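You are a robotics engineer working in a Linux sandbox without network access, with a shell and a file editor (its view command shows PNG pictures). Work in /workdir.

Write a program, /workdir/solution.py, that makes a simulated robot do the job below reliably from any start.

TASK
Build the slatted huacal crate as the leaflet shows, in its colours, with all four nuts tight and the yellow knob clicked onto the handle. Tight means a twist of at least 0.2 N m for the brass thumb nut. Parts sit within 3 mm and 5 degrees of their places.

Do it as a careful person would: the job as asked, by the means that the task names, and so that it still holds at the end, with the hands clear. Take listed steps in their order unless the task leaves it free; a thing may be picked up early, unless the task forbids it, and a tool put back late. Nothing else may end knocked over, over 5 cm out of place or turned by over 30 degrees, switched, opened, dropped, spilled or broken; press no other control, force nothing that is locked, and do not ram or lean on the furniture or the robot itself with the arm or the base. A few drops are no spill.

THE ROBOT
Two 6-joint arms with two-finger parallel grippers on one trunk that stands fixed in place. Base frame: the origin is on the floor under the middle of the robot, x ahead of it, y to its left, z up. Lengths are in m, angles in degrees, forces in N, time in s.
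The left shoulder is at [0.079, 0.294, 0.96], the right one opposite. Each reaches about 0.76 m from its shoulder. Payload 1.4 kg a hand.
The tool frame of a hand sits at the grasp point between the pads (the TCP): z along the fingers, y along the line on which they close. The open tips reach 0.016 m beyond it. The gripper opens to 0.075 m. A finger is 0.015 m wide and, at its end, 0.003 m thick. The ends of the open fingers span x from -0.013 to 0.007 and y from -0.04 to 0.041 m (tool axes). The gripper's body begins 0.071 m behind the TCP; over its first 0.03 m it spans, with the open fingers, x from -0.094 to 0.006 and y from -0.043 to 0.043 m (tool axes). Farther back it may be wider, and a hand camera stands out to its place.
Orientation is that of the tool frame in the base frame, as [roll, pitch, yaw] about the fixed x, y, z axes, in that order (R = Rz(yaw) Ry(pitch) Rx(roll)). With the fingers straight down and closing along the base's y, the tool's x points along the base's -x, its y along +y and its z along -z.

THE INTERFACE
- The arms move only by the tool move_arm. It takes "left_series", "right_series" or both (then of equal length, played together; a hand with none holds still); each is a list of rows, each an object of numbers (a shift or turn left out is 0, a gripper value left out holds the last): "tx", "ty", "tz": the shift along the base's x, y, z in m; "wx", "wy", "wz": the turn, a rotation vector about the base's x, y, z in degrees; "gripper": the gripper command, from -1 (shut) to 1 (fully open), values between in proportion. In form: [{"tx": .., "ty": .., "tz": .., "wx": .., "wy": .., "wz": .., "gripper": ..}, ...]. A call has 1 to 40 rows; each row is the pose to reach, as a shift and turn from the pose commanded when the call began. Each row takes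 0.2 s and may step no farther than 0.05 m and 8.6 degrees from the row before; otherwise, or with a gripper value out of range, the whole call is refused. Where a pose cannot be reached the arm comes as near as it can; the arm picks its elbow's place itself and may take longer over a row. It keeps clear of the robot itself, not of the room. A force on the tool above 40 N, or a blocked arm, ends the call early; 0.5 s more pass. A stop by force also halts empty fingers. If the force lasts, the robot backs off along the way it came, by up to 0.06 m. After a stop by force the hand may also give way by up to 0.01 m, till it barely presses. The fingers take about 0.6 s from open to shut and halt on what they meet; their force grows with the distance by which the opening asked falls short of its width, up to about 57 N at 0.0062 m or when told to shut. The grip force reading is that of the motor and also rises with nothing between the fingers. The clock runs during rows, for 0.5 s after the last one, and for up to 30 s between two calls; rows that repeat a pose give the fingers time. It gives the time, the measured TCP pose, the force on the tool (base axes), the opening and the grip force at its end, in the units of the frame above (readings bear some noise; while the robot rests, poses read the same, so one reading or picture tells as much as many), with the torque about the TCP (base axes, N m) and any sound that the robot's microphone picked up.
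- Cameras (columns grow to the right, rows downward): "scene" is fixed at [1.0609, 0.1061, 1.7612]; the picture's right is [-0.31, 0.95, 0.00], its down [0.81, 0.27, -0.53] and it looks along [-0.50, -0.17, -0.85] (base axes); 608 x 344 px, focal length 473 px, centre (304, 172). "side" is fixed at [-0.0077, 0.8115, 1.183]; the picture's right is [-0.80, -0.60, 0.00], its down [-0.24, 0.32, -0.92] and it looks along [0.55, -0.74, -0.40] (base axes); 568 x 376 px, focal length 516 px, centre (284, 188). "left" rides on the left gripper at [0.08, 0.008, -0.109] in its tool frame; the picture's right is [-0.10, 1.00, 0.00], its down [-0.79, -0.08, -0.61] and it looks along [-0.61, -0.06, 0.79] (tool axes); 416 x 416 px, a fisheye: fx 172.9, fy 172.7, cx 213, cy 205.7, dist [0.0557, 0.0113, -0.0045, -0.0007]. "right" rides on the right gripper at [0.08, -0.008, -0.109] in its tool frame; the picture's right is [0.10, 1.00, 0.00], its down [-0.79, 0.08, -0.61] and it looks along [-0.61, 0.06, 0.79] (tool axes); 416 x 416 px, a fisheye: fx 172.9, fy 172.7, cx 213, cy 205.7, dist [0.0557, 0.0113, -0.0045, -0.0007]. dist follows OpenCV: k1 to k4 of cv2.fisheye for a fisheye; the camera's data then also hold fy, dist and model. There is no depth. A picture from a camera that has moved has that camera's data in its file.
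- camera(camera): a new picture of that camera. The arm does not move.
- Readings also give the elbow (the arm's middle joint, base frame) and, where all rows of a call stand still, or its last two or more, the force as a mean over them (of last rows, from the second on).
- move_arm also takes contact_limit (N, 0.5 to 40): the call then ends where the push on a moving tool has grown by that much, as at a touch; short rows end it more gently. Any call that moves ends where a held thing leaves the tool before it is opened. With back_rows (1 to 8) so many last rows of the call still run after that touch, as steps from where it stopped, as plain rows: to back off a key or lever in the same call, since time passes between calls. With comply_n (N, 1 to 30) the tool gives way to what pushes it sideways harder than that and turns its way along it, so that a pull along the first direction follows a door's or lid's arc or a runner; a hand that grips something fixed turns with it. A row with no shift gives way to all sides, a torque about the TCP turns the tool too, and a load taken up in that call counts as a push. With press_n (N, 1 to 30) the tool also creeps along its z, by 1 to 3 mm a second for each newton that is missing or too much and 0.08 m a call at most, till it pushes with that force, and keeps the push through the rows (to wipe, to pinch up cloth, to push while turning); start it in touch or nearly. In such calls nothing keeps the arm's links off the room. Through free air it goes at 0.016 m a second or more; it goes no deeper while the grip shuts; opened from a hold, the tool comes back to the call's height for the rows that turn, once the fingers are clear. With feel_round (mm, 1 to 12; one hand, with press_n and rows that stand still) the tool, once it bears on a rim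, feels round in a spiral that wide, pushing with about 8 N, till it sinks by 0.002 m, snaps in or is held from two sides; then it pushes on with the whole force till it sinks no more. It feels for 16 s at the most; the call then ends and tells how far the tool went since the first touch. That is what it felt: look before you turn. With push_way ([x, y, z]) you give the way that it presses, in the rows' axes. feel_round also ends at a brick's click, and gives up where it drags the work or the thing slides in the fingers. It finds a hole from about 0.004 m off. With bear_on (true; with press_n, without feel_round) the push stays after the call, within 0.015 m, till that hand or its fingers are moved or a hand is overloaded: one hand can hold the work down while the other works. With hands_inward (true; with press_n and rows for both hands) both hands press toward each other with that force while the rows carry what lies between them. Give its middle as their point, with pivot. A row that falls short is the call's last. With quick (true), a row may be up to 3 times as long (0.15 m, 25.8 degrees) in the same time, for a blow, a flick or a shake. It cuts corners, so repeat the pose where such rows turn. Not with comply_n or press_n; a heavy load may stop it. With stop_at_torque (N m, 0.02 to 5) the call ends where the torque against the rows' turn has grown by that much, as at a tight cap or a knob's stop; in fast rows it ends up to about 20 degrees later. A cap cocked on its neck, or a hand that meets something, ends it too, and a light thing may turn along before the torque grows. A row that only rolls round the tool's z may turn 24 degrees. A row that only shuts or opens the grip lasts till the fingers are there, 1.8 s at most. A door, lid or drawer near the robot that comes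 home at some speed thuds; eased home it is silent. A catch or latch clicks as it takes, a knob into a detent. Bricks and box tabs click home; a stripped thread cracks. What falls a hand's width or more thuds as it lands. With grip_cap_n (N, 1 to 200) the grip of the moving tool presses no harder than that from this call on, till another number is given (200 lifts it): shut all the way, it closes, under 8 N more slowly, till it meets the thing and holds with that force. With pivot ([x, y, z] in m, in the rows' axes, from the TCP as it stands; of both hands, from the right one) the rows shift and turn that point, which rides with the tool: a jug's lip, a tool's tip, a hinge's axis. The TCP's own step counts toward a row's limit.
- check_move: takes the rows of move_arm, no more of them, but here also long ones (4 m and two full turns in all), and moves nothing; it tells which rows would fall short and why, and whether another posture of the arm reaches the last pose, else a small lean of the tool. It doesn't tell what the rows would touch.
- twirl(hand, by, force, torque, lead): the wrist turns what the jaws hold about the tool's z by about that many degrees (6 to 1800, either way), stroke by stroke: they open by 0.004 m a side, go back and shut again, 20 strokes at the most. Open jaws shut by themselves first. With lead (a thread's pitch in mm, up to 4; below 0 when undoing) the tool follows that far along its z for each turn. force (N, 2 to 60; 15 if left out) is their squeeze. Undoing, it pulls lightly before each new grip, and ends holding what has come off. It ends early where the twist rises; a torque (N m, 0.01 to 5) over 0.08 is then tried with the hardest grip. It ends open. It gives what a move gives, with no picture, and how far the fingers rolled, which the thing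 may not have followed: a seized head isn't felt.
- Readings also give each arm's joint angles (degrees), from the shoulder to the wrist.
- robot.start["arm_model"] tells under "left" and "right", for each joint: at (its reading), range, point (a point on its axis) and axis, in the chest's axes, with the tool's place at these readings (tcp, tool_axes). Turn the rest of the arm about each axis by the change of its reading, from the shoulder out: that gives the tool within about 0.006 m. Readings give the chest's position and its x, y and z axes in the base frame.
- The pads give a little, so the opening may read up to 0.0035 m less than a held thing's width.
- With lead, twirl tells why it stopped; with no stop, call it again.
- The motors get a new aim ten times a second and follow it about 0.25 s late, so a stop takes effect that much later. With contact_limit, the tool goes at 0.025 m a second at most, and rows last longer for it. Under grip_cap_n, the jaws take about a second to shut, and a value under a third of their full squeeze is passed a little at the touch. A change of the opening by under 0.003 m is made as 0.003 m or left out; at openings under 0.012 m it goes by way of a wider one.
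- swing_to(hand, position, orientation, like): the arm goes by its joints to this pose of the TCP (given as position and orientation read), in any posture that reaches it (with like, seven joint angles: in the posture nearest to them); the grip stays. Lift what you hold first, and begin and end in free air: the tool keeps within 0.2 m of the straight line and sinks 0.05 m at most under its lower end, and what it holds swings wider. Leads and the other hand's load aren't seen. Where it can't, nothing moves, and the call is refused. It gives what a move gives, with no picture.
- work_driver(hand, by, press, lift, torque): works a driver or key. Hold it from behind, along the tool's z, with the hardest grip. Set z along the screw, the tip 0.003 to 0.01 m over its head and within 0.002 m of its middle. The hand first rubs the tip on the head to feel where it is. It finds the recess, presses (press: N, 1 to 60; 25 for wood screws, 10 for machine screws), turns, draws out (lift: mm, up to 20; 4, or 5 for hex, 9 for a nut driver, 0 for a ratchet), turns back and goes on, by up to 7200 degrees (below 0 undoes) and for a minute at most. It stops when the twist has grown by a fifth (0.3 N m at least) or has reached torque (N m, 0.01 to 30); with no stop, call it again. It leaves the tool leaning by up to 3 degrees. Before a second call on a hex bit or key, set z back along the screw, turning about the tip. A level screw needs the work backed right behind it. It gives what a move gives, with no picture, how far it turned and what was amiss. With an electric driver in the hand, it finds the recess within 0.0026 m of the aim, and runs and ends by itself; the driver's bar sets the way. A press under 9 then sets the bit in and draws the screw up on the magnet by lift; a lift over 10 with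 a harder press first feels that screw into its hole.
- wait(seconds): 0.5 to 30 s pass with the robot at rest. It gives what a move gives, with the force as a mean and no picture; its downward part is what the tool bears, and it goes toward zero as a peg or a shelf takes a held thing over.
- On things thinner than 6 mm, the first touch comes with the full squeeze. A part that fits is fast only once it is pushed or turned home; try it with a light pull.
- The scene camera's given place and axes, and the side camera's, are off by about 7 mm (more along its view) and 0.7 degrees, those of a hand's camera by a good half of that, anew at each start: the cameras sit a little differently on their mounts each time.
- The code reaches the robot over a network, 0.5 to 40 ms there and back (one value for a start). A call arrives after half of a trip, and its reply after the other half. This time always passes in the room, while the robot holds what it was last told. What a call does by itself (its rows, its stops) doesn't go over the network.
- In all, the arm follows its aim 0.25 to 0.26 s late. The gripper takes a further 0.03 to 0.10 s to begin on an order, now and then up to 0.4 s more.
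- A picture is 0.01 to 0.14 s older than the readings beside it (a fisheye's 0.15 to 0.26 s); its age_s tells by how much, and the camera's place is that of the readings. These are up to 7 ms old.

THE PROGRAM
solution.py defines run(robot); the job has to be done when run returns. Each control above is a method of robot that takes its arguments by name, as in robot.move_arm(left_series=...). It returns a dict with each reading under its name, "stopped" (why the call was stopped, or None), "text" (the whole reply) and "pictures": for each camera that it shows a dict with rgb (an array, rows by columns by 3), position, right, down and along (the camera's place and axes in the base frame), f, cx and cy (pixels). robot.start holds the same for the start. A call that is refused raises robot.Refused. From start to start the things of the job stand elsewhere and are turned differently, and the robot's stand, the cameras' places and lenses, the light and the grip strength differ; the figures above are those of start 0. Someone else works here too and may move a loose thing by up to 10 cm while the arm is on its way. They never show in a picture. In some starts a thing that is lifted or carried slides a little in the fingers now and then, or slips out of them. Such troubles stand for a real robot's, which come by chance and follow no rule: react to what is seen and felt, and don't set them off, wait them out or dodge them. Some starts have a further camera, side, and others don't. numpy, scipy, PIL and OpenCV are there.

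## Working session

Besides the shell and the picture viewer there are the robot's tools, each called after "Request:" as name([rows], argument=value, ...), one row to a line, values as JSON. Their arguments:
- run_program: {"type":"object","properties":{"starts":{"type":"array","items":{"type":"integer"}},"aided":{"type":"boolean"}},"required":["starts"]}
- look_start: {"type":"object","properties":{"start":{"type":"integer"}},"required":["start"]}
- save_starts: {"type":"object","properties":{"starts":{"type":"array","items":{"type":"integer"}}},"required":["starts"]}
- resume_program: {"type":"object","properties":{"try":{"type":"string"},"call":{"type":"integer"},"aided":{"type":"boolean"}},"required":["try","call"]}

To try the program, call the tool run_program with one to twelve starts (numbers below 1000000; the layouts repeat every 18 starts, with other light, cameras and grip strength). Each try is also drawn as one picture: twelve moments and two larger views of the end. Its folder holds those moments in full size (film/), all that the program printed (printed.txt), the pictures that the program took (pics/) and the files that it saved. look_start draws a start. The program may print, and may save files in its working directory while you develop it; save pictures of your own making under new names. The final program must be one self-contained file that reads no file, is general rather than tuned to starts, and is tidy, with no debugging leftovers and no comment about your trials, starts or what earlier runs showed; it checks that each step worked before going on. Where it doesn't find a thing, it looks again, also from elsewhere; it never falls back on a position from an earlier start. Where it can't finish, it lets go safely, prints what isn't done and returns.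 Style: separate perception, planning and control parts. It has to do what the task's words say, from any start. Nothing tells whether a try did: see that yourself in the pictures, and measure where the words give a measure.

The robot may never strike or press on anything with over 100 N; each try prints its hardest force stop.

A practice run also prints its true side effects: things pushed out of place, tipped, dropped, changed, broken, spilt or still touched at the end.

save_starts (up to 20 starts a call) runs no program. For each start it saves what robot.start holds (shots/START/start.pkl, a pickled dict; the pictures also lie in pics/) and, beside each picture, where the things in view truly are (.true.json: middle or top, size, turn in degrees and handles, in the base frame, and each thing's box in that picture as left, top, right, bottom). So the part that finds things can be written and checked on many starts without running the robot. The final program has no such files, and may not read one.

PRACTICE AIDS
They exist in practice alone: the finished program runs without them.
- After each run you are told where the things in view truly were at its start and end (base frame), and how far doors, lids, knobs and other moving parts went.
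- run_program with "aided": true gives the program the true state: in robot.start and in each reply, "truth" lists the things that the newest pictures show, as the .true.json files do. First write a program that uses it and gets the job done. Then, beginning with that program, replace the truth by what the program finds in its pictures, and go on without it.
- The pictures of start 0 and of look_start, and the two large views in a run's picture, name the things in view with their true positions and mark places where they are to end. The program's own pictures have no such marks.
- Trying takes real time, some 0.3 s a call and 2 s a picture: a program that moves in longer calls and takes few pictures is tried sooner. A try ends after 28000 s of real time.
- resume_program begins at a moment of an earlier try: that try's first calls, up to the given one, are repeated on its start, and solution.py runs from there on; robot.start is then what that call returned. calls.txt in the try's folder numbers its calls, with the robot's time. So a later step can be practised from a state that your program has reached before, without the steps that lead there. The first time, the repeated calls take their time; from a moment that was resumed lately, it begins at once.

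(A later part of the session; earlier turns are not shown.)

```bash
cd /workdir && cat src/f_world.py
```

```text
# --------------------------------------------------------------------------------------
# Perception: calibration and the map of the table
# --------------------------------------------------------------------------------------

MAP_CELL, MAP_CORNER, MAP_SIZE = 0.002, np.array([0.0, -0.9]), (480, 900)


def cells(points):
    """Rows and columns of the map under these points."""
    ij = np.rint((np.asarray(points)[..., :2] - MAP_CORNER) / MAP_CELL).astype(int)
    return np.clip(ij[..., 0], 0, MAP_SIZE[0] - 1), np.clip(ij[..., 1], 0, MAP_SIZE[1] - 1)


def disc(radius):
    n = round(radius / MAP_CELL)
    return (np.hypot(*np.mgrid[-n:n + 1, -n:n + 1]) < n + 0.5).astype(np.uint8)


def draw_heights(heights, body):
    """Raise a map of heights over the table to the body's top."""
    corners = np.array([(x, y, z) for x in (1, -1) for y in (1, -1) for z in (1, -1)])
    ring = np.arange(12) * math.pi / 6
    solids = [centre + half * corners for centre, half, _ in body.shape.boxes]
    for centre, axis, radius, half, *_ in body.shape.cylinders:
        u = np.roll(np.abs(axis), 1)
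        rim = centre + radius * (np.outer(np.cos(ring), u) + np.outer(np.sin(ring), np.cross(axis, u)))
        solids.append(np.vstack([rim + half * axis, rim - half * axis]))
    for solid in solids:
        points = apply(body.pose, solid)
        i, j = cells(points)
        window = heights[i.min():i.max() + 1, j.min():j.max() + 1]
        patch = np.zeros(window.shape, np.float32)
        outline = cv2.convexHull(np.column_stack([j - j.min(), i - i.min()]).astype(np.int32))
        np.maximum(window, cv2.fillConvexPoly(patch, outline, float(points[:, 2].max() - TABLE_Z)), out=window)
    return heights


def height_map(bodies):
    heights = np.zeros(MAP_SIZE, np.float32)
    for body in bodies:
        draw_heights(heights, body)
    return heights


class Shot:
    """A survey picture, the arm's joints when it was taken, and the parts found in it."""

    def __init__(self, hand):
        self.hand, self.joints, self.view, self.found = hand, hand.joints, hand.view(), []


class Calibration:
    """The errors of both arms, found from survey shots."""

    DOUBT = np.repeat([0.004, 0.006, 0.035], (3, 3, 6))
    PLAY = np.repeat([0.0007, 0.002], 3)

    def __init__(self, hands, shots):
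        self.hands, self.shots = hands, shots
        self.doubt, self.play = np.tile(self.DOUBT, len(hands)), np.tile(self.PLAY, len(shots))
        self.errors = np.concatenate([hand.model.errors for hand in hands])

    def cameras(self, errors):
        for hand, own in zip(self.hands, errors.reshape(len(self.hands), -1)):
            hand.model.set_errors(own.copy())
        return [shot.hand.model.tool(shot.joints) @ shot.hand.mount for shot in self.shots]

    def _solve(self, misfit):
        self.errors = least_squares(lambda e: np.r_[misfit(self.cameras(e)), e / self.doubt], self.errors,
                                    loss='soft_l1', x_scale=self.doubt, ftol=1e-3, max_nfev=20).x
        for shot, T in zip(self.shots, self.cameras(self.errors)):
            shot.view.pose = T

    def by_edges(self, shown, reaches):
        """From the edges of the given bodies in each shot."""
        def steps(starts, ends):
            return np.concatenate([own_step(A, B) for A, B in zip(starts, ends)])

        views = [shot.view for shot in self.shots]
        before = self.cameras(self.errors)
        moves = np.array([steps(before, self.cameras(self.errors + change)) for change in np.diag(self.doubt)])
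        fit_views(views, shown, moves.T @ moves + np.diag(self.play ** 2), reaches)
        self._solve(lambda cameras: steps(cameras, [view.pose for view in views]) / self.play)

    def by_pairs(self, gate):
        """From the places of parts that were found in two shots."""
        shots = self.shots
        pairs = [(i, j, a, b) for i, one in enumerate(shots) for j, other in enumerate(shots[:i])
                 for a in one.found for b in other.found if same_part(a, b, 0.12 if KIT[a.kind] == 1 else gate)]
        sighted = [(i, body) for i, shot in enumerate(shots) for body in shot.found]
        taken_by, bodies = [i for i, _ in sighted], [body for _, body in sighted]
        first, second = ([bodies.index(pair[k]) for pair in pairs] for k in (2, 3))
        before = np.array([shot.view.pose for shot in shots])
        rays = np.array([apply(inv(before[i]), body.position) for i, body in sighted])

        def places(cameras):
            T = np.array(cameras)[taken_by]
            d = np.einsum('nij,nj->ni', T[:, :3, :3], rays)
            return T[:, :3, 3] + d * (TABLE_Z - T[:, 2, 3:]) / d[:, 2:]

        def misfit(cameras):
            p = places(cameras)
            return np.r_[(p[first] - p[second])[:, :2].ravel() / 0.003, (np.array(cameras) - before)[:, 2].ravel() / 0.01]

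        self._solve(misfit)
        for (i, body), place in zip(sighted, places([shot.view.pose for shot in shots])):
            body.pose = pose(place, rot_z(yaw_of(shots[i].view.pose @ inv(before[i]) @ body.pose)))


def same_part(a, b, distance):
    turn = wrap(yaw_of(a.pose) - yaw_of(b.pose), math.pi)
    return a.kind == b.kind and norm(a.position - b.position) < distance and (a.kind in ROUND or abs(turn) < 0.2)


def merge_findings(shots, known=()):
    """One body for each part: the nearest sighting of those that most shots agree on."""
    sighted = sorted(((norm(body.position - shot.view.pose[:3, 3]), body) for shot in shots for body in shot.found),
                     key=lambda pair: pair[0])
    groups = []
    for distance, body in sighted:
        group = next((g for g in groups if same_part(g[0], body, 0.015)), None)
        if group is None:
            groups.append([body, 1 / distance])
        else:
            group[1] += 1 / distance
    bodies = list(known)
    for body, _ in sorted(groups, key=lambda g: (g[0].kind not in ('floor', 'rod'), -g[1])):
        if sum(b.kind == body.kind for b in bodies) < KIT[body.kind] and not any(overlap(body, b) for b in bodies):
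            bodies.append(body)
    return bodies[len(known):]


def table_maps(views, bodies):
    """Where the table is, and where something stands on it that is no part of the kit."""
    step = 3
    i, j = np.mgrid[:MAP_SIZE[0]:step, :MAP_SIZE[1]:step] + (step - 1) / 2
    points = np.stack([i * MAP_CELL + MAP_CORNER[0], j * MAP_CELL + MAP_CORNER[1], np.full(i.shape, TABLE_Z)], -1)
    bare = np.zeros(i.shape, np.uint8)
    for view in views:
        uv = view.pixels(points)
        near = norm(points - view.pose[:3, 3], axis=-1) < 0.55
        bare |= near & view.sees(uv) & (view.sample(uv, tint_shares(view)['table']) > 0.7)
    bare = cv2.resize(cv2.morphologyEx(bare, cv2.MORPH_OPEN, np.ones((3, 3))), MAP_SIZE[::-1], interpolation=cv2.INTER_NEAREST)
    table = cv2.fillConvexPoly(np.zeros_like(bare), cv2.convexHull(cv2.findNonZero(bare)), 1)
    parts = cv2.dilate((height_map(bodies) > 0).astype(np.uint8), disc(0.012))
    return table > 0, cv2.morphologyEx(table & ~(bare | parts) & 1, cv2.MORPH_OPEN, disc(0.02)) > 0


# --------------------------------------------------------------------------------------
# Perception: keeping track of the parts
# --------------------------------------------------------------------------------------

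POSTS = np.array([(x, y, 0.0) for x in (POST_X, -POST_X) for y in (POST_Y, -POST_Y)])
HALF_TURN = pose(rotation=rot_z(math.pi))


def slat_places(layer):
    """The two places of a layer's slats on the floor."""
    z = DECK_TOP + layer * SLAT_H
    if layer % 2:
        return [pose((0, y, z)) for y in (POST_Y, -POST_Y)]
    return [pose((x, 0, z), rot_z(math.pi / 2)) for x in (POST_X, -POST_X)]


class Crate(Body):
    """The floor with all that has been put on it."""

    def add(self, kind, place):
        self.parts.append((kind, place))
        self.shape = self.shape.joined(SHAPES[kind], place)

    def take_off(self, place, within):
        kept = [part for part in self.parts if norm(part[1][:3, 3] - place[:3, 3]) > within]
        self.parts, self.shape = [], SHAPES['floor']
        for part in kept:
            self.add(*part)

    def place_of(self, kind):
        return [place for own, place in self.parts if own == kind]

    def free(self, places):
        return [T for T in places if all(norm(T[:3, 3] - taken[:3, 3]) > 0.005 for _, taken in self.parts)]


class Scene:
    """What is believed to be where, checked against every new picture."""

    def __init__(self, bodies, table, clutter):
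        self.crate = Crate('floor', next(b.pose for b in bodies if b.kind == 'floor'))
        self.loose = [b for b in bodies if b.kind != 'floor']
        self.table, self.clutter = table, clutter

    @property
    def bodies(self):
        return [self.crate] + self.loose

    def of_kind(self, kind):
        return [b for b in self.loose if b.kind == kind]

    def missing(self):
        kinds = [b.kind for b in self.bodies] + [kind for kind, _ in self.crate.parts]
        return [kind for kind in KIT if kinds.count(kind) < KIT[kind]]

    def look(self, hand, focus=None):
        """Fix the hand's pose by the parts in view, and their poses and that of its load by the hand."""
        hand.forget_tilt()
        view = hand.view()
        expected, load = view.pose.copy(), [body for body, _ in hand.load]
        for _ in range(2):
            view.pose = expected.copy()
            near = [b for b in self.bodies if b not in load
                    and (b is focus or norm(b.position - expected[:3, 3]) < 0.3 + b.shape.radius)]
            doubtful = self._fit_all(view, near, load, focus)
            if not any([self._look_for(view, body, matched) for body, matched in doubtful]):
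                break
        hand.correct(view.pose @ inv(expected))
        log('    look', hand.robot.n, (own_step(expected, view.pose)[:3] * 1e3).round(1), np.degrees(norm(own_step(expected, view.pose)[3:])).round(2), self.note)  # dev
        if load:
            self._look_at_load(hand, view, near)
        for body in find(view, self.missing(), self.bodies, 0.33):
            if body.kind in self.missing():
                log('      found', body.kind, body.position)  # dev
                self.loose.append(body)
        return view

    def _fit_all(self, view, bodies, load, focus):
        """Returns the bodies that fit badly. Round parts are too small to tell where the camera is."""
        # From behind the rod, the crate shows too little of itself to tell a turn from a shift.
        free = (0.003, 0.003) if any(body.kind == 'rod' for body in load[:1]) else (0.005, 0.05)
        for body in bodies:
            body.may_slide(*(free if body in (focus, self.crate) else (0.001, 0.01)))
        doubtful = []
        self.note = ''  # dev
        for is_round, camera_doubt in ((False, (0.002, 0.003)), (True, (0, 0))):
            group = [b for b in bodies if (b.kind in ROUND) == is_round]
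            if group:
                others = load + [b for b in bodies if b not in group]
                for body, matched, shown in zip(group, *fit(view, group, camera_doubt, (7, 4, 2.5, 1.5, 1.5), others).agreement()):
                    if shown >= 14 and matched < shown * (0.33 if body.parts else 0.75 if body is focus else 0.45):
                        doubtful.append((body, matched))
                    self.note += ' %s%s%d/%d' % ('*' * (body is focus), body.kind[:3], matched, shown) if body in (focus, self.crate) or body in dict(doubtful) else ''  # dev
        return doubtful

    def _look_at_load(self, hand, view, others):
        """The load may sit a little along the fingers from where it was gripped, or have slid or tipped between them."""
        body, hold = hand.load[0]
        others = others + [b for b, _ in hand.load[1:]]
        across, upright = np.abs(hold[1, :3]) > 0.7, np.array([False, False, True])

        def attempt(doubt, slide=(0.0, 0.0, 0.0), tip=0.0):
            body.pose, body.doubt = hand.tool @ pose(rotation=rot_y(tip)) @ hold @ pose(slide), doubt
            edges = fit(view, [body], (0, 0), (6, 4, 2.5, 1.5, 1.5), others, Outline if body.kind == 'nut' else Edges)
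            matched, shown = edges.agreement()
            return matched[0] / (shown[0] + 2), body.pose, matched[0], shown[0]

        tight = np.r_[np.where(across, 0.0005, np.where(upright, 0.0003, 0.002)), 0, 0, 0 if body.kind in ROUND else 0.008]
        loose = np.r_[np.where(across, 0.0005, 0.003), np.where(across, 0.05, 0.008) * (body.kind not in ROUND)]
        best = first = attempt(np.array([0.0005, 0.0007, 0.002, 0, 0.03, 0.008]) if body.kind == 'rod' else tight)
        if first[0] < 0.6:
            slides = [-depth * UP for depth in (0, 0.005, 0.01)] + [d * np.cross(across, UP) for d in (0.008, -0.008, 0.016, -0.016)]
            tips = () if body.kind in ROUND else (0.04, 0.08, 0.13) if body.kind == 'rod' else (0.1, 0.2)
            slipped = max([attempt(loose, slide) for slide in slides] + [attempt(loose, tip=way * tip) for tip in tips for way in (1, -1)],
                          key=lambda result: result[0])
            best = slipped if slipped[0] > max(0.65, first[0] + 0.2) else first
        log('      load %d/%d %d/%d' % (*first[2:], *best[2:]), (own_step(hand.tool @ hold, best[1])[:3] * 1e3).round(1), np.degrees(own_step(hand.tool @ hold, best[1])[3:]).round(1))  # dev
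        change = inv(hand.tool) @ best[1] @ inv(hold) if best[0] > 0.35 else np.eye(4)
        hand.carry([(b, change @ T) for b, T in hand.load])

    def _look_for(self, view, body, matched):
        """A part doesn't look as it should: True if it turns out to have been moved, or to be gone from there."""
        others = [b for b in self.bodies if b is not body]
        if body.parts:
            found, needed = [relocate(view, body).may_slide(0.008, 0.08)], 1.4 * matched + 15
            fit(view, found, reaches=(7, 4), others=others)
        else:
            found, needed = find(view, [body.kind], others, 0.35), 1.15 * matched
        found = [b for b in found if fit(view, [b], reaches=(2, 1.5), others=others).agreement()[0][0] > needed]
        if found:
            log('      refound', body.kind, body.position, [b.position for b in found])  # dev
            T = min(found, key=lambda b: norm(b.position - body.position)).pose
            body.pose = T if body.kind == 'rod' or T[:3, 0] @ body.pose[:3, 0] > 0 else T @ HALF_TURN
        elif body is not self.crate and bare_share(view, body, others) > 0.4:
            self.loose.remove(body)
            log('      gone', body.kind, body.position)  # dev
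        return bool(found) or body not in self.bodies


def bare_share(view, body, others):
    """How much of where the body would be seen shows the table instead."""
    _, height, inside, _ = stencil(body.kind)
    uv = view.pixels(apply(body.pose, np.column_stack([inside, np.full(len(inside), height)])))
    uv = uv[view.sees(uv) & (cast(view.pose[:3, 3], view.rays(uv), [body] + others)[3] == 0)]
    return view.sample(uv, tint_shares(view)['table']).mean() if len(uv) > 3 else math.nan
```

```bash
cd /workdir && cat src/a_geometry.py src/b_kinematics.py src/c_parts.py
```

```text
import contextlib
import functools
import itertools
import math

import cv2
import numpy as np
from numpy.linalg import inv, norm
from scipy.linalg import block_diag
from scipy.optimize import least_squares
from scipy.spatial.transform import Rotation

# --------------------------------------------------------------------------------------
# Geometry
# --------------------------------------------------------------------------------------

UP = np.array([0.0, 0.0, 1.0])


def unit(v):
    v = np.asarray(v, float)
    return v / (norm(v, axis=-1, keepdims=True) + 1e-12)


def rot(vector):
    """Rotation matrix of a rotation vector (radians)."""
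    return cv2.Rodrigues(np.asarray(vector, float).reshape(3, 1))[0]


def rotvec(matrix):
    R = matrix[:3, :3]
    axis = np.array([R[2, 1] - R[1, 2], R[0, 2] - R[2, 0], R[1, 0] - R[0, 1]]) / 2
    sine, cosine = math.sqrt(axis @ axis), (R.trace() - 1) / 2
    return axis * math.atan2(sine, cosine) / (sine + 1e-15) if cosine > -0.9 else Rotation.from_matrix(R).as_rotvec()


def rot_x(a):
    return rot([a, 0.0, 0.0])


def rot_y(a):
    return rot([0.0, a, 0.0])


def rot_z(a):
    return rot([0.0, 0.0, a])


def pose(position=(0.0, 0.0, 0.0), rotation=None):
    T = np.eye(4)
    T[:3, 3] = position
    if rotation is not None:
        T[:3, :3] = rotation
    return T


def apply(T, points):
    return np.asarray(points, float) @ T[:3, :3].T + T[:3, 3]


def shifted(T, shift):
    return pose(T[:3, 3] + shift, T[:3, :3])


def difference(A, B):
    """Shift and rotation vector, in the parent's axes, that take pose A to pose B."""
    return np.r_[B[:3, 3] - A[:3, 3], rotvec(B[:3, :3] @ A[:3, :3].T)]


def displaced(T, step):
    return pose(T[:3, 3] + step[:3], rot(step[3:]) @ T[:3, :3])


def line(A, B, distance, angle):
    """Evenly spaced poses after A up to B, no step longer than the distance or the angle."""
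    step = difference(A, B)
    n = max(1, math.ceil(max(norm(step[:3]) / distance, norm(step[3:]) / angle)))
    return np.array([displaced(A, step * k / n) for k in range(1, n + 1)])


def yaw_of(T):
    return math.atan2(T[1, 0], T[0, 0])


def wrap(angle, period=2 * math.pi):
    return (angle + period / 2) % period - period / 2


def placed(states, points):
    """Where points of a thing lie in each of its states (x, y, yaw)."""
    z = (points[:, 0] + 1j * points[:, 1]) * np.exp(1j * states[..., 2:]) + states[..., :1] + 1j * states[..., 1:2]
    return np.stack([z.real, z.imag], -1)


def hand_rotation(heading, lean=0.0, bank=0.0):
    """Fingers down, camera behind; they lean forward along the heading and bank to its left."""
    return rot_z(heading) @ rot_x(bank) @ rot_y(-lean) @ np.diag([-1.0, 1.0, -1.0])


def hand_pose(position, heading, lean=0.0):
    """The same with a position, and the angles in degrees."""
    return pose(position, hand_rotation(math.radians(heading), math.radians(lean)))

# --------------------------------------------------------------------------------------
# Kinematics
# --------------------------------------------------------------------------------------

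class Chain:
    """Closed-form kinematics of one arm. Angles: swing, shoulder, elbow, wrist, side, roll."""

    OFFSET, UPPER, FORE_X, FORE_Z, WRIST, TOOL_X, TOOL_Z = 0.02, 0.264, 0.245, 0.06, 0.074, 0.044, 0.1663
    LOW = np.radians([-140.0, -35.0, 28.0, -88.0, -88.0, -118.0])
    HIGH = np.radians([140.0, 118.0, 175.0, 88.0, 88.0, 118.0])

    def __init__(self, base, mirror):
        self.base = np.asarray(base, float)
        self.mirror = mirror

    def frames(self, q):
        """Points on the six axes, the axes, and the tool's pose."""
        R = rot_z(q[0])
        points, axes = [self.base], [UP]
        p = self.base + R[:, 0] * self.OFFSET
        for angle, link in ((q[1], (0, 0, self.UPPER)), (q[2] - math.pi / 2, (self.FORE_X, 0, self.FORE_Z)),
                            (q[3] - math.pi / 2, (0, 0, -self.WRIST))):
            points.append(p)
            axes.append(R[:, 1])
            R = R @ rot_y(angle)
            p = p + R @ link
        points += [p, p]
        axes.append(-R[:, 0])
        R = R @ rot_x(-q[4])
        axes.append(-R[:, 2])
        R = R @ rot_z(-q[5]) @ np.diag([-1.0, 1.0, -1.0])
        return np.array(points), np.array(axes), pose(p + R @ (self.TOOL_X, 0, self.TOOL_Z), R)

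    def forward(self, q):
        return self.frames(q)[2]

    def inverse(self, T):
        """Joint angles for poses (..., 4, 4), elbow up; NaN where the arm is too short."""
        x, z = T[..., :3, 0], T[..., :3, 2]
        w = T[..., :3, 3] - self.TOOL_X * x - self.TOOL_Z * z - self.base
        swing = np.arctan2(w[..., 1], w[..., 0])
        c, s = np.cos(swing), np.sin(swing)
        z_out, z_side, z_up = z[..., 0] * c + z[..., 1] * s, z[..., 1] * c - z[..., 0] * s, z[..., 2]
        pitch = np.arctan2(-z_out, -z_up)
        side = -np.arcsin(np.clip(z_side, -1, 1))
        hinge = np.stack([np.cos(pitch) * c, np.cos(pitch) * s, -np.sin(pitch)], -1)
        roll = np.arctan2((hinge * T[..., :3, 1]).sum(-1), -(hinge * x).sum(-1))
        out = np.hypot(w[..., 0], w[..., 1]) - self.OFFSET + self.WRIST * np.sin(pitch)
        up = w[..., 2] + self.WRIST * np.cos(pitch)
        fore = math.hypot(self.FORE_X, self.FORE_Z)
        with np.errstate(invalid='ignore'):
            bend = np.arccos((out ** 2 + up ** 2 - self.UPPER ** 2 - fore ** 2) / (2 * self.UPPER * fore))
        shoulder = np.arctan2(out, up) - np.arctan2(fore * np.sin(bend), self.UPPER + fore * np.cos(bend))
        elbow = bend + math.atan2(self.FORE_Z, self.FORE_X)
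        return np.stack([swing, shoulder, elbow, wrap(pitch + math.pi - shoulder - elbow), side, roll], -1)

    def margin(self, q):
        """Least distance (radians) of a joint from its end; negative where out of reach."""
        return np.nan_to_num(np.minimum(q - self.LOW, self.HIGH - q).min(-1), nan=-1.0)


class ArmModel:
    """Where the tool truly is for given joint readings: the chain and its calibration."""

    def __init__(self, side):
        self.sign = 1 if side == 'left' else -1
        self.chain = Chain((0.06, 0.3 * self.sign, 0.96), -self.sign)
        self.set_errors(np.zeros(12))

    def set_errors(self, errors):
        """A shift and a turn of the arm's base, then the joints' offsets."""
        self.errors = errors
        self.base = displaced(pose(self.chain.base), errors[:6]) @ pose(-self.chain.base)
        self.drift = np.eye(4)

    def tool(self, q):
        return self.drift @ self.base @ self.chain.forward(q + self.errors[6:])

    def joints(self, T):
        return self.chain.inverse(inv(self.drift @ self.base) @ T) - self.errors[6:]

    def margin(self, T):
        return self.chain.margin(self.joints(T))

    def swing(self, A, B, pace):
        """Poses after A up to B with all joints turning evenly."""
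        a, b = self.joints(A), self.joints(B)
        step = difference(A, B)
        n = max(1, math.ceil(max(norm(step[:3]), 0.27 * norm(step[3:]), 0.2 * np.abs(b - a).max()) / pace))
        return np.array([self.tool(a + (b - a) * k / n) for k in range(1, n + 1)])

    def bearing(self, point):
        return math.atan2(point[1] - self.chain.base[1], point[0] - self.chain.base[0])

    def distance(self, point):
        return math.hypot(point[1] - self.chain.base[1], point[0] - self.chain.base[0])

# --------------------------------------------------------------------------------------
# The parts of the kit
# --------------------------------------------------------------------------------------

COLOUR = {'table': (105, 138, 130), 'wood': (213, 188, 129), 'red': (198, 73, 71), 'white': (246, 254, 242),
          'green': (88, 170, 92), 'blue': (55, 92, 154), 'steel': (120, 125, 115), 'thread': (190, 195, 195),
          'brass': (140, 118, 38), 'yellow': (210, 190, 45), 'rod': (144, 103, 69)}

TABLE_Z = 0.74
SLAT_W, SLAT_H = 0.022, 0.014
POST_X, POST_Y, POST_R, POST_TOP, THREAD = 0.095, 0.062, 0.004, 0.127, 0.013
HOLE_R, SLAT_END = 0.0047, 0.013
DECK_TOP, DECK_H, DECK_RIM, PLANK_GAP = 0.016, 0.008, 0.011, 0.002
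LUG_W, LUG_T, LUG_TOP, EYE_Z, EYE_R = 0.034, 0.014, 0.066, 0.05, 0.0068
NUT_R, NUT_H, NUT_HEAD, NUT_COLLAR_R, NUT_BORE = 0.013, 0.013, 0.008, 0.007, 0.004
PITCH, NUT_TRAVEL = 0.00125, 0.007
KNOB_R, KNOB_H, KNOB_CAP_R, KNOB_CAP_H = 0.0118, 0.0145, 0.009, 0.003
ROD_R, ROD_L, HEAD_R, HEAD_L, ROD_Z = 0.006, 0.232, 0.012, 0.016, 0.0173
ROD_TIP, ROD_END = np.array([(ROD_L / 2, 0, ROD_Z), (-ROD_L / 2, 0, ROD_Z)])
REST_L, REST_W, REST_H, REST_BLOCK, REST_TOP = 0.156, 0.04, 0.004, 0.016, 0.018

KIT = {'floor': 1, 'short': 6, 'red': 2, 'white': 2, 'green': 2, 'blue': 2, 'nut': 4, 'rod': 1, 'knob': 1, 'rest': 1}
LAYERS = ('short', 'red', 'short', 'white', 'short', 'green', 'blue')
ROUND = ('nut', 'knob')
EYE_HEIGHT, LUG_FACE = DECK_TOP + (len(LAYERS) - 1) * SLAT_H + EYE_Z, POST_X + LUG_T / 2
EDGE, HOLE, GROOVE = 0, 1, 2


class Shape:
    """Solids that hide things, and the points on their edges that a camera can follow."""

    def __init__(self):
        self.boxes, self.cylinders, self.holes, self._edges = [], [], [], []

    def line(self, a, b, faces, kind=EDGE, spacing=0.005):
        a, b = np.asarray(a, float), np.asarray(b, float)
        n = max(1, round(float(norm(b - a)) / spacing))
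        for t in (np.arange(n) + 0.5) / n:
            self._edges.append([*(a + t * (b - a)), *unit(b - a), *faces[0], *faces[1], kind])

    def circle(self, centre, axis, radius, kind, count):
        axis = np.asarray(axis, float)
        u = np.roll(np.abs(axis), 1)
        v = np.cross(axis, u)
        for a in (np.arange(count) + 0.5) * 2 * math.pi / count:
            out = u * math.cos(a) + v * math.sin(a)
            self._edges.append([*(centre + radius * out), *np.cross(out, axis), *axis,
                                *(axis if kind == HOLE else out), kind])

    def box(self, centre, size, colour, edges=True):
        centre, half, e = np.asarray(centre, float), np.asarray(size) / 2, np.eye(3)
        self.boxes.append((centre, half, COLOUR[colour]))
        for i, j, k in ((0, 1, 2), (1, 2, 0), (2, 0, 1)) if edges else ():
            for sj, sk in ((1, 1), (1, -1), (-1, 1), (-1, -1)):
                middle = centre + sj * half[j] * e[j] + sk * half[k] * e[k]
                self.line(middle - half[i] * e[i], middle + half[i] * e[i], (sj * e[j], sk * e[k]))

    def cylinder(self, centre, axis, radius, length, colour, rims=(1, -1), spacing=0.005):
        centre, axis = np.asarray(centre, float), np.asarray(axis, float)
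        self.cylinders.append((centre, axis, radius, length / 2, COLOUR[colour], max(2, round(length / spacing))))
        for end in rims:
            self.circle(centre + end * axis * length / 2, end * axis, radius, EDGE, 12 if radius < 0.007 else 24)

    def hole(self, centre, axis, radius):
        self.holes.append((np.asarray(centre, float), np.asarray(axis, float), radius))
        self.circle(np.asarray(centre, float), axis, radius, HOLE, 16)

    def done(self):
        self.edges = np.array(self._edges)
        self.radius = norm(self.edges[:, :3], axis=1).max()
        return self

    def joined(self, other, T):
        """This shape and another one that is set square to it."""
        s, R = Shape(), np.rint(T[:3, :3])
        s.boxes = self.boxes + [(apply(T, c), np.abs(R) @ half, paint) for c, half, paint in other.boxes]
        s.cylinders = self.cylinders + [(apply(T, c), R @ axis, *more) for c, axis, *more in other.cylinders]
        s.holes = self.holes + [(apply(T, c), R @ axis, radius) for c, axis, radius in other.holes]
        s._edges = self._edges + [[*apply(T, e[:3]), *(e[3:12].reshape(3, 3) @ R.T).ravel(), e[12]] for e in other.edges]
        return s.done()


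def slat_shape(half_span, colour, lug=False):
    s = Shape()
    s.box((0, 0, SLAT_H / 2), (2 * (half_span + SLAT_END), SLAT_W, SLAT_H), colour)
    for end in (1, -1):
        s.hole((end * half_span, 0, SLAT_H), UP, HOLE_R)
    if lug:
        s.box((0, 0, (SLAT_H + LUG_TOP) / 2), (LUG_W, LUG_T, LUG_TOP - SLAT_H), colour)
        for face in (1, -1):
            s.hole((0, face * LUG_T / 2, EYE_Z), (0, face, 0), EYE_R)
    return s.done()


def floor_shape():
    s = Shape()
    length, width = 2 * (POST_X + DECK_RIM), 2 * (POST_Y + DECK_RIM)
    s.box((0, 0, DECK_TOP - DECK_H / 2), (length, width, DECK_H), 'wood')
    for k in (-1.5, -0.5, 0.5, 1.5):
        y = k * (width + PLANK_GAP) / 5
        s.line((-length / 2, y, DECK_TOP), (length / 2, y, DECK_TOP), (UP, UP), GROOVE, 0.008)
    shaft = POST_TOP - THREAD - DECK_TOP
    for x in (POST_X, -POST_X):
        for y in (POST_Y, -POST_Y):
            s.cylinder((x, y, DECK_TOP + shaft / 2), UP, POST_R, shaft, 'steel', ())
            s.cylinder((x, y, POST_TOP - THREAD / 2), UP, POST_R, THREAD, 'thread', (), 0.003)
    return s.done()


def nut_shape():
    s = Shape()
    s.cylinder((0, 0, NUT_H - NUT_HEAD / 2), UP, NUT_R, NUT_HEAD, 'brass')
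    s.cylinder((0, 0, (NUT_H - NUT_HEAD) / 2), UP, NUT_COLLAR_R, NUT_H - NUT_HEAD, 'brass', ())
    s.hole((0, 0, NUT_H), UP, NUT_BORE)
    return s.done()


def knob_shape():
    s = Shape()
    s.cylinder((0, 0, KNOB_H / 2), UP, KNOB_R, KNOB_H, 'yellow')
    s.cylinder((0, 0, KNOB_H + KNOB_CAP_H / 2), UP, KNOB_CAP_R, KNOB_CAP_H, 'yellow', ())
    return s.done()


def rod_shape():
    """Along x, the tip ahead."""
    s = Shape()
    s.cylinder((HEAD_L / 2, 0, ROD_Z), (1, 0, 0), ROD_R, ROD_L - HEAD_L, 'rod', (1,))
    s.cylinder(((HEAD_L - ROD_L) / 2, 0, ROD_Z), (1, 0, 0), HEAD_R, HEAD_L, 'rod', spacing=0.003)
    return s.done()


def rest_shape():
    s = Shape()
    s.box((0, 0, REST_H / 2), (REST_L, REST_W, REST_H), 'wood')
    cheek = REST_W / 2 - ROD_R - 0.001
    for x in (1, -1):
        for y in (1, -1):
            s.box((x * (REST_L - REST_BLOCK) / 2, y * (REST_W - cheek) / 2, (REST_H + REST_TOP) / 2),
                  (REST_BLOCK, cheek, REST_TOP - REST_H), 'wood')
    return s.done()


def kit_shapes():
    shapes = {colour: slat_shape(POST_X, colour) for colour in ('red', 'white', 'green')}
    shapes.update(short=slat_shape(POST_Y, 'wood'), blue=slat_shape(POST_Y, 'blue', True), floor=floor_shape(),
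                  nut=nut_shape(), knob=knob_shape(), rod=rod_shape(), rest=rest_shape())
    return shapes


SHAPES = kit_shapes()


def leads(kind):
    """The points of a part that go ahead when it is fitted, and axes whose z points back along its way."""
    if kind == 'rod':
        return ROD_TIP[None], rot_y(-math.pi / 2)
    return np.array([centre * (1, 1, 0) for centre, axis, _ in SHAPES[kind].holes if axis[2]] or [np.zeros(3)]), np.eye(3)


def swung(shift):
    """The change of the rod's pose that shifts its tip so, while its head only follows lengthwise."""
    return pose(ROD_END + shift * (1, 0, 0), rot(np.cross((1, 0, 0), shift) / ROD_L)) @ pose(-ROD_END)


def lead_offsets(body, goal):
    """How far a part's leading points are from where they'd be at a pose: two ways across its way, and back along it."""
    points, axes = leads(body.kind)
    return (apply(inv(goal) @ body.pose, points) - points) @ axes
```

```bash
cd /workdir && cat src/d_vision.py
```

```text
# --------------------------------------------------------------------------------------
# Perception: cameras and fitting shapes to pictures
# --------------------------------------------------------------------------------------

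LUMA = np.array([0.299, 0.587, 0.114], np.float32)


class View:
    """One picture, its lens, and the camera's pose as given and as found."""

    def __init__(self, picture):
        self.rgb = np.asarray(picture['rgb'], np.float32)
        self.focal = np.array([picture['f'], picture.get('fy', picture['f'])])
        self.centre = np.array([picture['cx'], picture['cy']]) - 0.5
        self.dist = np.asarray(picture['dist']) if picture.get('model') == 'fisheye' else None
        u, _, vt = np.linalg.svd(np.column_stack([picture['right'], picture['down'], picture['along']]))
        self.given = pose(picture['position'], u @ vt)
        self.pose = self.given.copy()
        h, w = self.rgb.shape[:2]
        self.usable = np.zeros((h, w), np.uint8)
        self.usable[3:-3, 3:-3] = 1
        if self.dist is not None:
            v, u = np.mgrid[:h, :w]
            self.usable[np.hypot(u - self.centre[0], v - self.centre[1]) > 0.485 * w] = 0
        self._balance()

    def _balance(self):
        """Take out brightness and colour cast: the table top gets its nominal colour."""
        x, y = np.mgrid[0.25:0.8:0.01, -0.65:0.65:0.01].reshape(2, -1)
        uv = self.pixels(np.column_stack([x, y, np.full(len(x), TABLE_Z)]))
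        colours = self.sample(uv)[self.sees(uv)]
        r, g, b = colours.T
        colours = colours[(g > 1.1 * r) & (b > 0.78 * g) & (b < 1.08 * g) & (g > 45)]
        gain = COLOUR['table'] / np.median(colours, 0) if len(colours) > 30 else np.ones(3)
        self.ceiling = float(252 * gain.min())
        self.rgb = np.minimum(self.rgb * gain.astype(np.float32), self.ceiling)

    def _bend(self, theta):
        return theta * np.polyval(np.r_[self.dist[::-1], 1.0], theta * theta)

    def project(self, p):
        """Pixels of points given in the camera's frame."""
        if self.dist is None:
            return self.centre + self.focal * p[..., :2] / np.maximum(p[..., 2:], 1e-3)
        r = np.hypot(p[..., :1], p[..., 1:2]) + 1e-12
        return self.centre + self.focal * p[..., :2] * (self._bend(np.minimum(np.arctan2(r, p[..., 2:]), 1.5)) / r)

    def pixels(self, points):
        return self.project(apply(inv(self.pose), points))

    def slopes(self, p):
        """Pixels, and how they move with the points (camera's frame)."""
        uv = self.project(p)
        return uv, np.stack([(self.project(p + 1e-5 * e) - uv) / 1e-5 for e in np.eye(3)], -1)

    def rays(self, uv):
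        """Directions in the base frame."""
        xy = (np.asarray(uv, float) - self.centre) / self.focal
        if self.dist is None:
            d = unit(np.concatenate([xy, np.ones_like(xy[..., :1])], -1))
        else:
            r = norm(xy, axis=-1, keepdims=True) + 1e-12
            grid = np.linspace(0, 1.5, 600)
            theta = np.interp(r, self._bend(grid), grid)
            d = np.concatenate([xy / r * np.sin(theta), np.cos(theta)], -1)
        return d @ self.pose[:3, :3].T

    def on_plane(self, uv, z):
        d = self.rays(uv)
        return self.pose[:3, 3] + d * ((z - self.pose[2, 3]) / np.minimum(d[..., 2:], -1e-3))

    def sees(self, uv):
        h, w = self.usable.shape
        ij = np.rint(uv).astype(int)
        return self.usable[np.clip(ij[..., 1], 0, h - 1), np.clip(ij[..., 0], 0, w - 1)] > 0

    def sample(self, uv, image=None):
        image = self.rgb if image is None else image
        if not uv.size:
            return np.zeros(uv.shape[:-1] + image.shape[2:], np.float32)
        grid = np.asarray(uv, np.float32).reshape(uv.shape[0], -1, 2)
        values = cv2.remap(image, grid, None, cv2.INTER_LINEAR, borderMode=cv2.BORDER_REPLICATE)
        return values.reshape(uv.shape[:-1] + image.shape[2:])


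class Body:
    """A part and where it is believed to be. Its freedoms are given in its own axes."""

    def __init__(self, kind, T, shape=None):
        self.kind, self.shape, self.pose = kind, shape or SHAPES[kind], T
        self.doubt, self.parts = np.zeros(6), []

    def may_slide(self, distance, angle):
        self.doubt = np.array([distance, distance, 0.0, 0.0, 0.0, 0.0 if self.kind in ROUND else angle])
        return self

    @property
    def position(self):
        return self.pose[:3, 3]


def cast(origin, rays, bodies):
    """What each ray meets first: distance, a number for the face, the colour expected, the body."""
    n = len(rays)
    depth = (TABLE_Z - origin[2]) / np.minimum(rays[:, 2], -1e-3)
    face, owner = np.zeros(n, int), np.full(n, -1)
    colour = np.tile(np.array(COLOUR['table'], float), (n, 1))
    number = 0
    for index, body in enumerate(bodies):
        R, towards = body.pose[:3, :3], body.position - origin
        near = np.flatnonzero(towards @ towards - np.maximum(rays @ towards, 0) ** 2 < (body.shape.radius + 0.003) ** 2)
        if not len(near):
            continue
        o, d = -towards @ R, rays[near] @ R
        d[d == 0] = 1e-9

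        def enter(hit, t, normal, side, paint):
            hit = hit & (t > 0) & (t < depth[near])
            i = near[hit]
            depth[i], face[i], owner[i] = t[hit], number + side[hit], index
            colour[i] = np.outer(0.55 + 0.45 * np.maximum(normal[hit] @ R[2], 0), paint)

        for centre, half, paint in body.shape.boxes:
            middle, spread = (centre - o) / d, half / np.abs(d)
            side = (middle - spread).argmax(1)
            t = (middle - spread).max(1)
            number += 4
            enter(t < (middle + spread).min(1), t, -np.eye(3)[side] * np.sign(d), side, paint)
        for centre, axis, radius, half, paint, _ in body.shape.cylinders:
            oa, da = (o - centre) @ axis, d @ axis
            op, dp = o - centre - oa * axis, d - np.outer(da, axis)
            a, b = 1 - da * da + 1e-12, dp @ op
            square = b * b - a * (op @ op - radius ** 2)
            root = np.sqrt(np.maximum(square, 0))
            wall, cap = (-b - root) / a, -oa / da - half / np.abs(da)
            t, side = np.maximum(wall, cap), (cap > wall).astype(int)
            normal = np.where(side[:, None], -np.outer(np.sign(da), axis), (op + t[:, None] * dp) / radius)
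            number += 4
            enter((square > 0) & (t < np.minimum((root - b) / a, -oa / da + half / np.abs(da))), t, normal, side, paint)
        for centre, axis, radius in body.shape.holes:
            offset = o + depth[near, None] * d - centre
            i = near[(owner[near] == index) & (np.abs(offset @ axis) < 1e-4) & ((offset ** 2).sum(1) < radius ** 2)]
            number += 1
            face[i] = -number
            colour[i] *= 0.25
    return depth, face, colour, owner


def edge_points(body, eye):
    """Points (body's frame), tangents and kinds of the edges that face a camera at eye."""
    eye = apply(inv(body.pose), eye)
    e = body.shape.edges
    sight = unit(eye - e[:, :3])
    facing = np.maximum((sight * e[:, 6:9]).sum(1), (sight * e[:, 9:12]).sum(1))
    e = e[facing > np.where(e[:, 12] == EDGE, 0.05, 0.25)]
    points, tangents, kinds = [e[:, :3]], [e[:, 3:6]], [e[:, 12]]
    for centre, axis, radius, half, _, count in body.shape.cylinders:
        out = eye - centre - ((eye - centre) @ axis) * axis
        c = radius / norm(out)
        if c < 0.8:
            along = centre + np.outer((2 * np.arange(count) + 1 - count) * half / count, axis)
            for side in (1, -1):
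                points.append(along + radius * (c * unit(out) + side * math.sqrt(1 - c * c) * np.cross(axis, unit(out))))
                tangents.append(np.tile(axis, (count, 1)))
                kinds.append(np.full(count, EDGE))
    return np.vstack(points), np.vstack(tangents), np.concatenate(kinds).astype(int)


class Edges:
    """The edge points of some bodies that one view should show, and where it does show them."""

    def __init__(self, view, bodies, others=()):
        self.view, self.bodies = view, bodies
        eye = view.pose[:3, 3]
        parts = [edge_points(b, eye) for b in bodies]
        self.owner = np.concatenate([np.full(len(p[0]), i) for i, p in enumerate(parts)])
        self.local, self.tangent, self.kind = (np.concatenate([p[k] for p in parts]) for k in range(3))
        self._keep(view.sees(view.pixels(self.points())))
        uv, normal = self._in_picture()
        probes = uv[:, None] + np.array([0, -0.7, 0.7, -2.8, 2.8])[:, None] * normal[:, None]
        depth, face, colour, owner = cast(eye, view.rays(probes).reshape(-1, 3), list(bodies) + list(others))
        depth, face, colour, owner = depth.reshape(-1, 5), face.reshape(-1, 5), colour.reshape(-1, 5, 3), owner.reshape(-1, 5)
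        self.outer = owner[:, 1] != owner[:, 2]
        self.before, self.after = np.minimum(colour[:, 1], view.ceiling), np.minimum(colour[:, 2], view.ceiling)
        crowded = (face[:, 1] != face[:, 3]) | (face[:, 2] != face[:, 4])
        self.weight = np.where(self.kind == HOLE, 1.5, np.where(crowded, 0.35, 1.0))
        sight = self.points() - eye
        slant = np.maximum(norm(np.cross(unit(sight), self._turned(self.tangent)), axis=1, keepdims=True), 0.2)
        hidden = ((norm(sight, axis=1, keepdims=True) - depth[:, :3]) * slant > (0.0015, 0.008, 0.008)).any(1)
        plain = (norm(self.after - self.before, axis=1) > 25) | (self.kind == GROOVE)
        self._keep(plain & ~hidden & view.sees(probes[:, 3]) & view.sees(probes[:, 4]))

    def _keep(self, chosen):
        for name in ('owner', 'local', 'tangent', 'kind', 'before', 'after', 'weight', 'outer'):
            if hasattr(self, name):
                setattr(self, name, getattr(self, name)[chosen])

    def _turned(self, vectors):
        return np.einsum('nij,nj->ni', np.array([b.pose[:3, :3] for b in self.bodies])[self.owner], vectors)

    def points(self):
        return self._turned(self.local) + np.array([b.position for b in self.bodies])[self.owner]

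    def _in_picture(self):
        points = self.points()
        uv = self.view.pixels(points)
        along = unit(self.view.pixels(points + 1e-4 * self._turned(self.tangent)) - uv)
        return uv, along[:, ::-1] * (-1, 1)

    def search(self, reach):
        """Look up to reach pixels to each side of every point for the expected change of colour."""
        uv, self.normal = self._in_picture()
        self.target, self.found = uv, np.zeros(len(uv), bool)
        if not len(uv):
            return
        offsets = np.arange(-math.ceil(reach) - 2.5, math.ceil(reach) + 2.6, 0.5)
        line = uv[:, None] + offsets[:, None] * self.normal[:, None]
        aside = 0.7 * (self.normal[:, ::-1] * (1, -1))[:, None]
        profile = sum(self.view.sample(line + k * aside) for k in (-1, 0, 1)) / 3
        change = self.after - self.before
        size = norm(change, axis=1, keepdims=True) + 1e-6
        step = profile[:, 5:-3] - profile[:, 3:-5] + 0.5 * (profile[:, 6:-2] - profile[:, 2:-6])
        response = (step * (change / size)[:, None]).sum(2) / (1.2 * size)
        luma = profile @ LUMA
        valley = (np.minimum(luma[:, :-8] + luma[:, 1:-7], luma[:, 8:] + luma[:, 7:-1]) / 2
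                  - (luma[:, 3:-5] + 2 * luma[:, 4:-4] + luma[:, 5:-3]) / 4)
        groove = self.kind == GROOVE
        response[groove] = valley[groove] / 60
        offsets = offsets[5:-5]
        middle = response[:, 1:-1]
        peak = (middle >= response[:, :-2]) & (middle > response[:, 2:]) & self.view.sees(line[:, 5:-5])
        score = np.where(peak & (middle > 0.2), np.minimum(middle, 1.0) * np.exp(-0.7 * (offsets / reach) ** 2), 0)
        best, rows = score.argmax(1), np.arange(len(uv))
        a, b, c = (response[rows, best + k] for k in range(3))
        shift = offsets[best] + 0.25 * (a - c) / np.minimum(a - 2 * b + c, -1e-6)
        self.found = score[rows, best] > 0
        self.target = uv + np.where(self.found, shift, 0)[:, None] * self.normal

    def equations(self):
        """Misfits in pixels, and their slopes by the camera's and the owner's own six freedoms."""
        view, T = self.view, self.view.pose
        p = apply(inv(T), self.points())
        uv, slopes = view.slopes(p)
        g = np.einsum('ni,nij->nj', self.normal, slopes)
        turns = np.array([b.pose[:3, :3] for b in self.bodies])[self.owner]
        h = np.einsum('nj,nji->ni', g @ T[:3, :3].T, turns)
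        misfit = ((uv - self.target) * self.normal).sum(1)
        return misfit, np.hstack([-g, np.cross(g, p), h, np.cross(self.local, h)])

    def agreement(self, tolerance=1.0):
        """For each body: how many of its points fit, and how many should be seen."""
        good = self.found & (np.abs(self.equations()[0]) < tolerance)
        return (np.bincount(self.owner, good, len(self.bodies)), np.bincount(self.owner, None, len(self.bodies)))


class Outline(Edges):
    """Only the outline: brass in the shade of the hand shows nothing within it."""

    def __init__(self, view, bodies, others=()):
        super().__init__(view, bodies, others)
        self._keep(self.outer)


def own_step(A, B):
    """The step in A's own axes that takes it to B."""
    return difference(np.eye(4), inv(A) @ B)


def fit_views(views, shown, camera_spread, reaches, others=(), edge_type=Edges):
    """Move the cameras (within their covariance) and the bodies (within their doubts) till the edges meet the pictures."""
    bodies = list(dict.fromkeys(body for group in shown for body in group))
    movers = list(views) + bodies
    priors = [m.pose.copy() for m in movers]
    spread = block_diag(camera_spread, *(np.diag(b.doubt ** 2) for b in bodies))
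    free = np.flatnonzero(np.diag(spread) > 0)
    stiffness = np.linalg.inv(spread[np.ix_(free, free)])
    for round_, reach in enumerate(reaches):
        if round_ in (0, len(reaches) - 2):
            edges = [edge_type(view, group, others) for view, group in zip(views, shown)]
        for e in edges:
            e.search(reach)
        for scale in (0.6 * reach, 0.35 * reach, 0.3 * reach):
            information, pull = np.zeros_like(spread), np.zeros(len(spread))
            for k, e in enumerate(edges):
                misfit, slopes = e.equations()
                weight = e.found * e.weight / (1 + (misfit / scale) ** 2) ** 2 / 0.7 ** 2
                for i, body in enumerate(e.bodies):
                    own = e.owner == i
                    at = (6 * np.array([[k], [movers.index(body)]]) + np.arange(6)).ravel()
                    information[np.ix_(at, at)] += slopes[own].T @ (slopes[own] * weight[own, None])
                    pull[at] += slopes[own].T @ (weight * misfit)[own]
            strayed = np.concatenate([own_step(p, m.pose) for p, m in zip(priors, movers)])[free]
            step = np.zeros(len(spread))
            step[free] = -np.linalg.solve(information[np.ix_(free, free)] + stiffness, pull[free] + stiffness @ strayed)
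            for mover, s in zip(movers, step.reshape(-1, 6)):
                mover.pose = mover.pose @ pose(s[:3], rot(s[3:]))
    return edges


def fit(view, bodies, camera_doubt=(0, 0), reaches=(5, 3, 2, 1.5), others=(), edge_type=Edges):
    """The same for one view, whose camera is in doubt by a distance and an angle."""
    return fit_views([view], [bodies], np.diag(np.repeat(camera_doubt, 3) ** 2.0), reaches, others, edge_type)[0]


# --------------------------------------------------------------------------------------
# Perception: the hand in its own camera
# --------------------------------------------------------------------------------------

# A finger's outline (mm, from its pad): down its back, round the tip, up its inner edge.
FINGER_OUTLINE = np.array([(7.9, 19.0, -44.9), (8.0, 11.0, -26.3), (7.8, 6.3, -14.4), (7.6, 2.8, 6.2), (7.7, 1.7, 11.2),
                           (6.3, 0.8, 14.0), (4.3, 0.3, 15.1), (-5.0, 0.1, 14.8), (-18.0, -0.1, -1.3),
                           (-55.9, 2.4, -44.2)]) / 1000
FINGER_ROOT = np.array([(-90, 2, -62), (8, 3, -66), (9, 23.5, -66), (9, 23.5, -56)]) / 1000


def fingers(points, opening):
    """The points of one finger, on both fingers."""
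    return [(points + (0, opening / 2, 0)) * (1, side, 1) for side in (1, -1)]


class Silhouette(Edges):
    """An outline that nothing hides, dark on one side of its way and light on the other."""

    def __init__(self, view, bodies, others=()):
        self.view, self.bodies = view, bodies
        edges = bodies[0].shape.edges
        self.local, self.tangent, self.kind = edges[:, :3], edges[:, 3:6], edges[:, 12].astype(int)
        self.owner, self.weight = np.zeros(len(edges), int), np.ones(len(edges))
        self.before, self.after = np.full((len(edges), 3), 45.0), np.full((len(edges), 3), 95.0)


def outlined(T, outlines):
    shape = Shape()
    for outline in outlines:
        for a, b in zip(outline, outline[1:]):
            shape.line(a, b, (UP, UP), spacing=0.0015)
    return Body('outline', T, shape.done())


def camera_mount(view, tool, opening):
    """The camera's true pose on the hand, from where its picture shows the open fingers."""
    one, other = fingers(FINGER_OUTLINE, opening)
    fit(view, [outlined(tool, [one, other[::-1]])], (0.003, 0.005), (9, 7, 5, 3, 2, 1.5), edge_type=Silhouette)
    return inv(tool) @ view.pose


def tip_shift(view, rod):
    """How far the held rod's tip is from where it is thought to be, by its round end against the dark lug."""
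    expected = rod.pose @ pose(ROD_TIP)
    tip = outlined(expected, [[ROD_R * rot_x(a)[:, 2] for a in np.radians(np.arange(-110, 111, 10))]])
    tip.doubt[1:3] = 0.004
    matched, shown = fit(view, [tip], reaches=(4, 2.5, 1.5, 1.5), edge_type=Silhouette).agreement()
    log('      tip', (own_step(expected, tip.pose)[[2, 1]] * 1e3).round(1), matched, shown)  # dev
    return own_step(expected, tip.pose)[:3] * (matched[0] > 0.8 * shown[0])


def hide_gripper(view, tool, opening):
    """Mark the part of a hand camera's picture that the gripper covers."""
    mask = np.zeros_like(view.usable)
    palm = [(0.008, y, -0.054) for y in np.linspace(-0.045, 0.045, 7)] + [(0.03, 0.07, -0.16), (0.03, -0.07, -0.16)]
    for outline in fingers(np.vstack([FINGER_OUTLINE, FINGER_ROOT]), opening) + [np.array(palm)]:
        cv2.fillPoly(mask, [np.rint(view.pixels(apply(tool, outline))).astype(np.int32)], 1)
    view.usable[cv2.dilate(mask, np.ones((5, 5))) > 0] = 0
```

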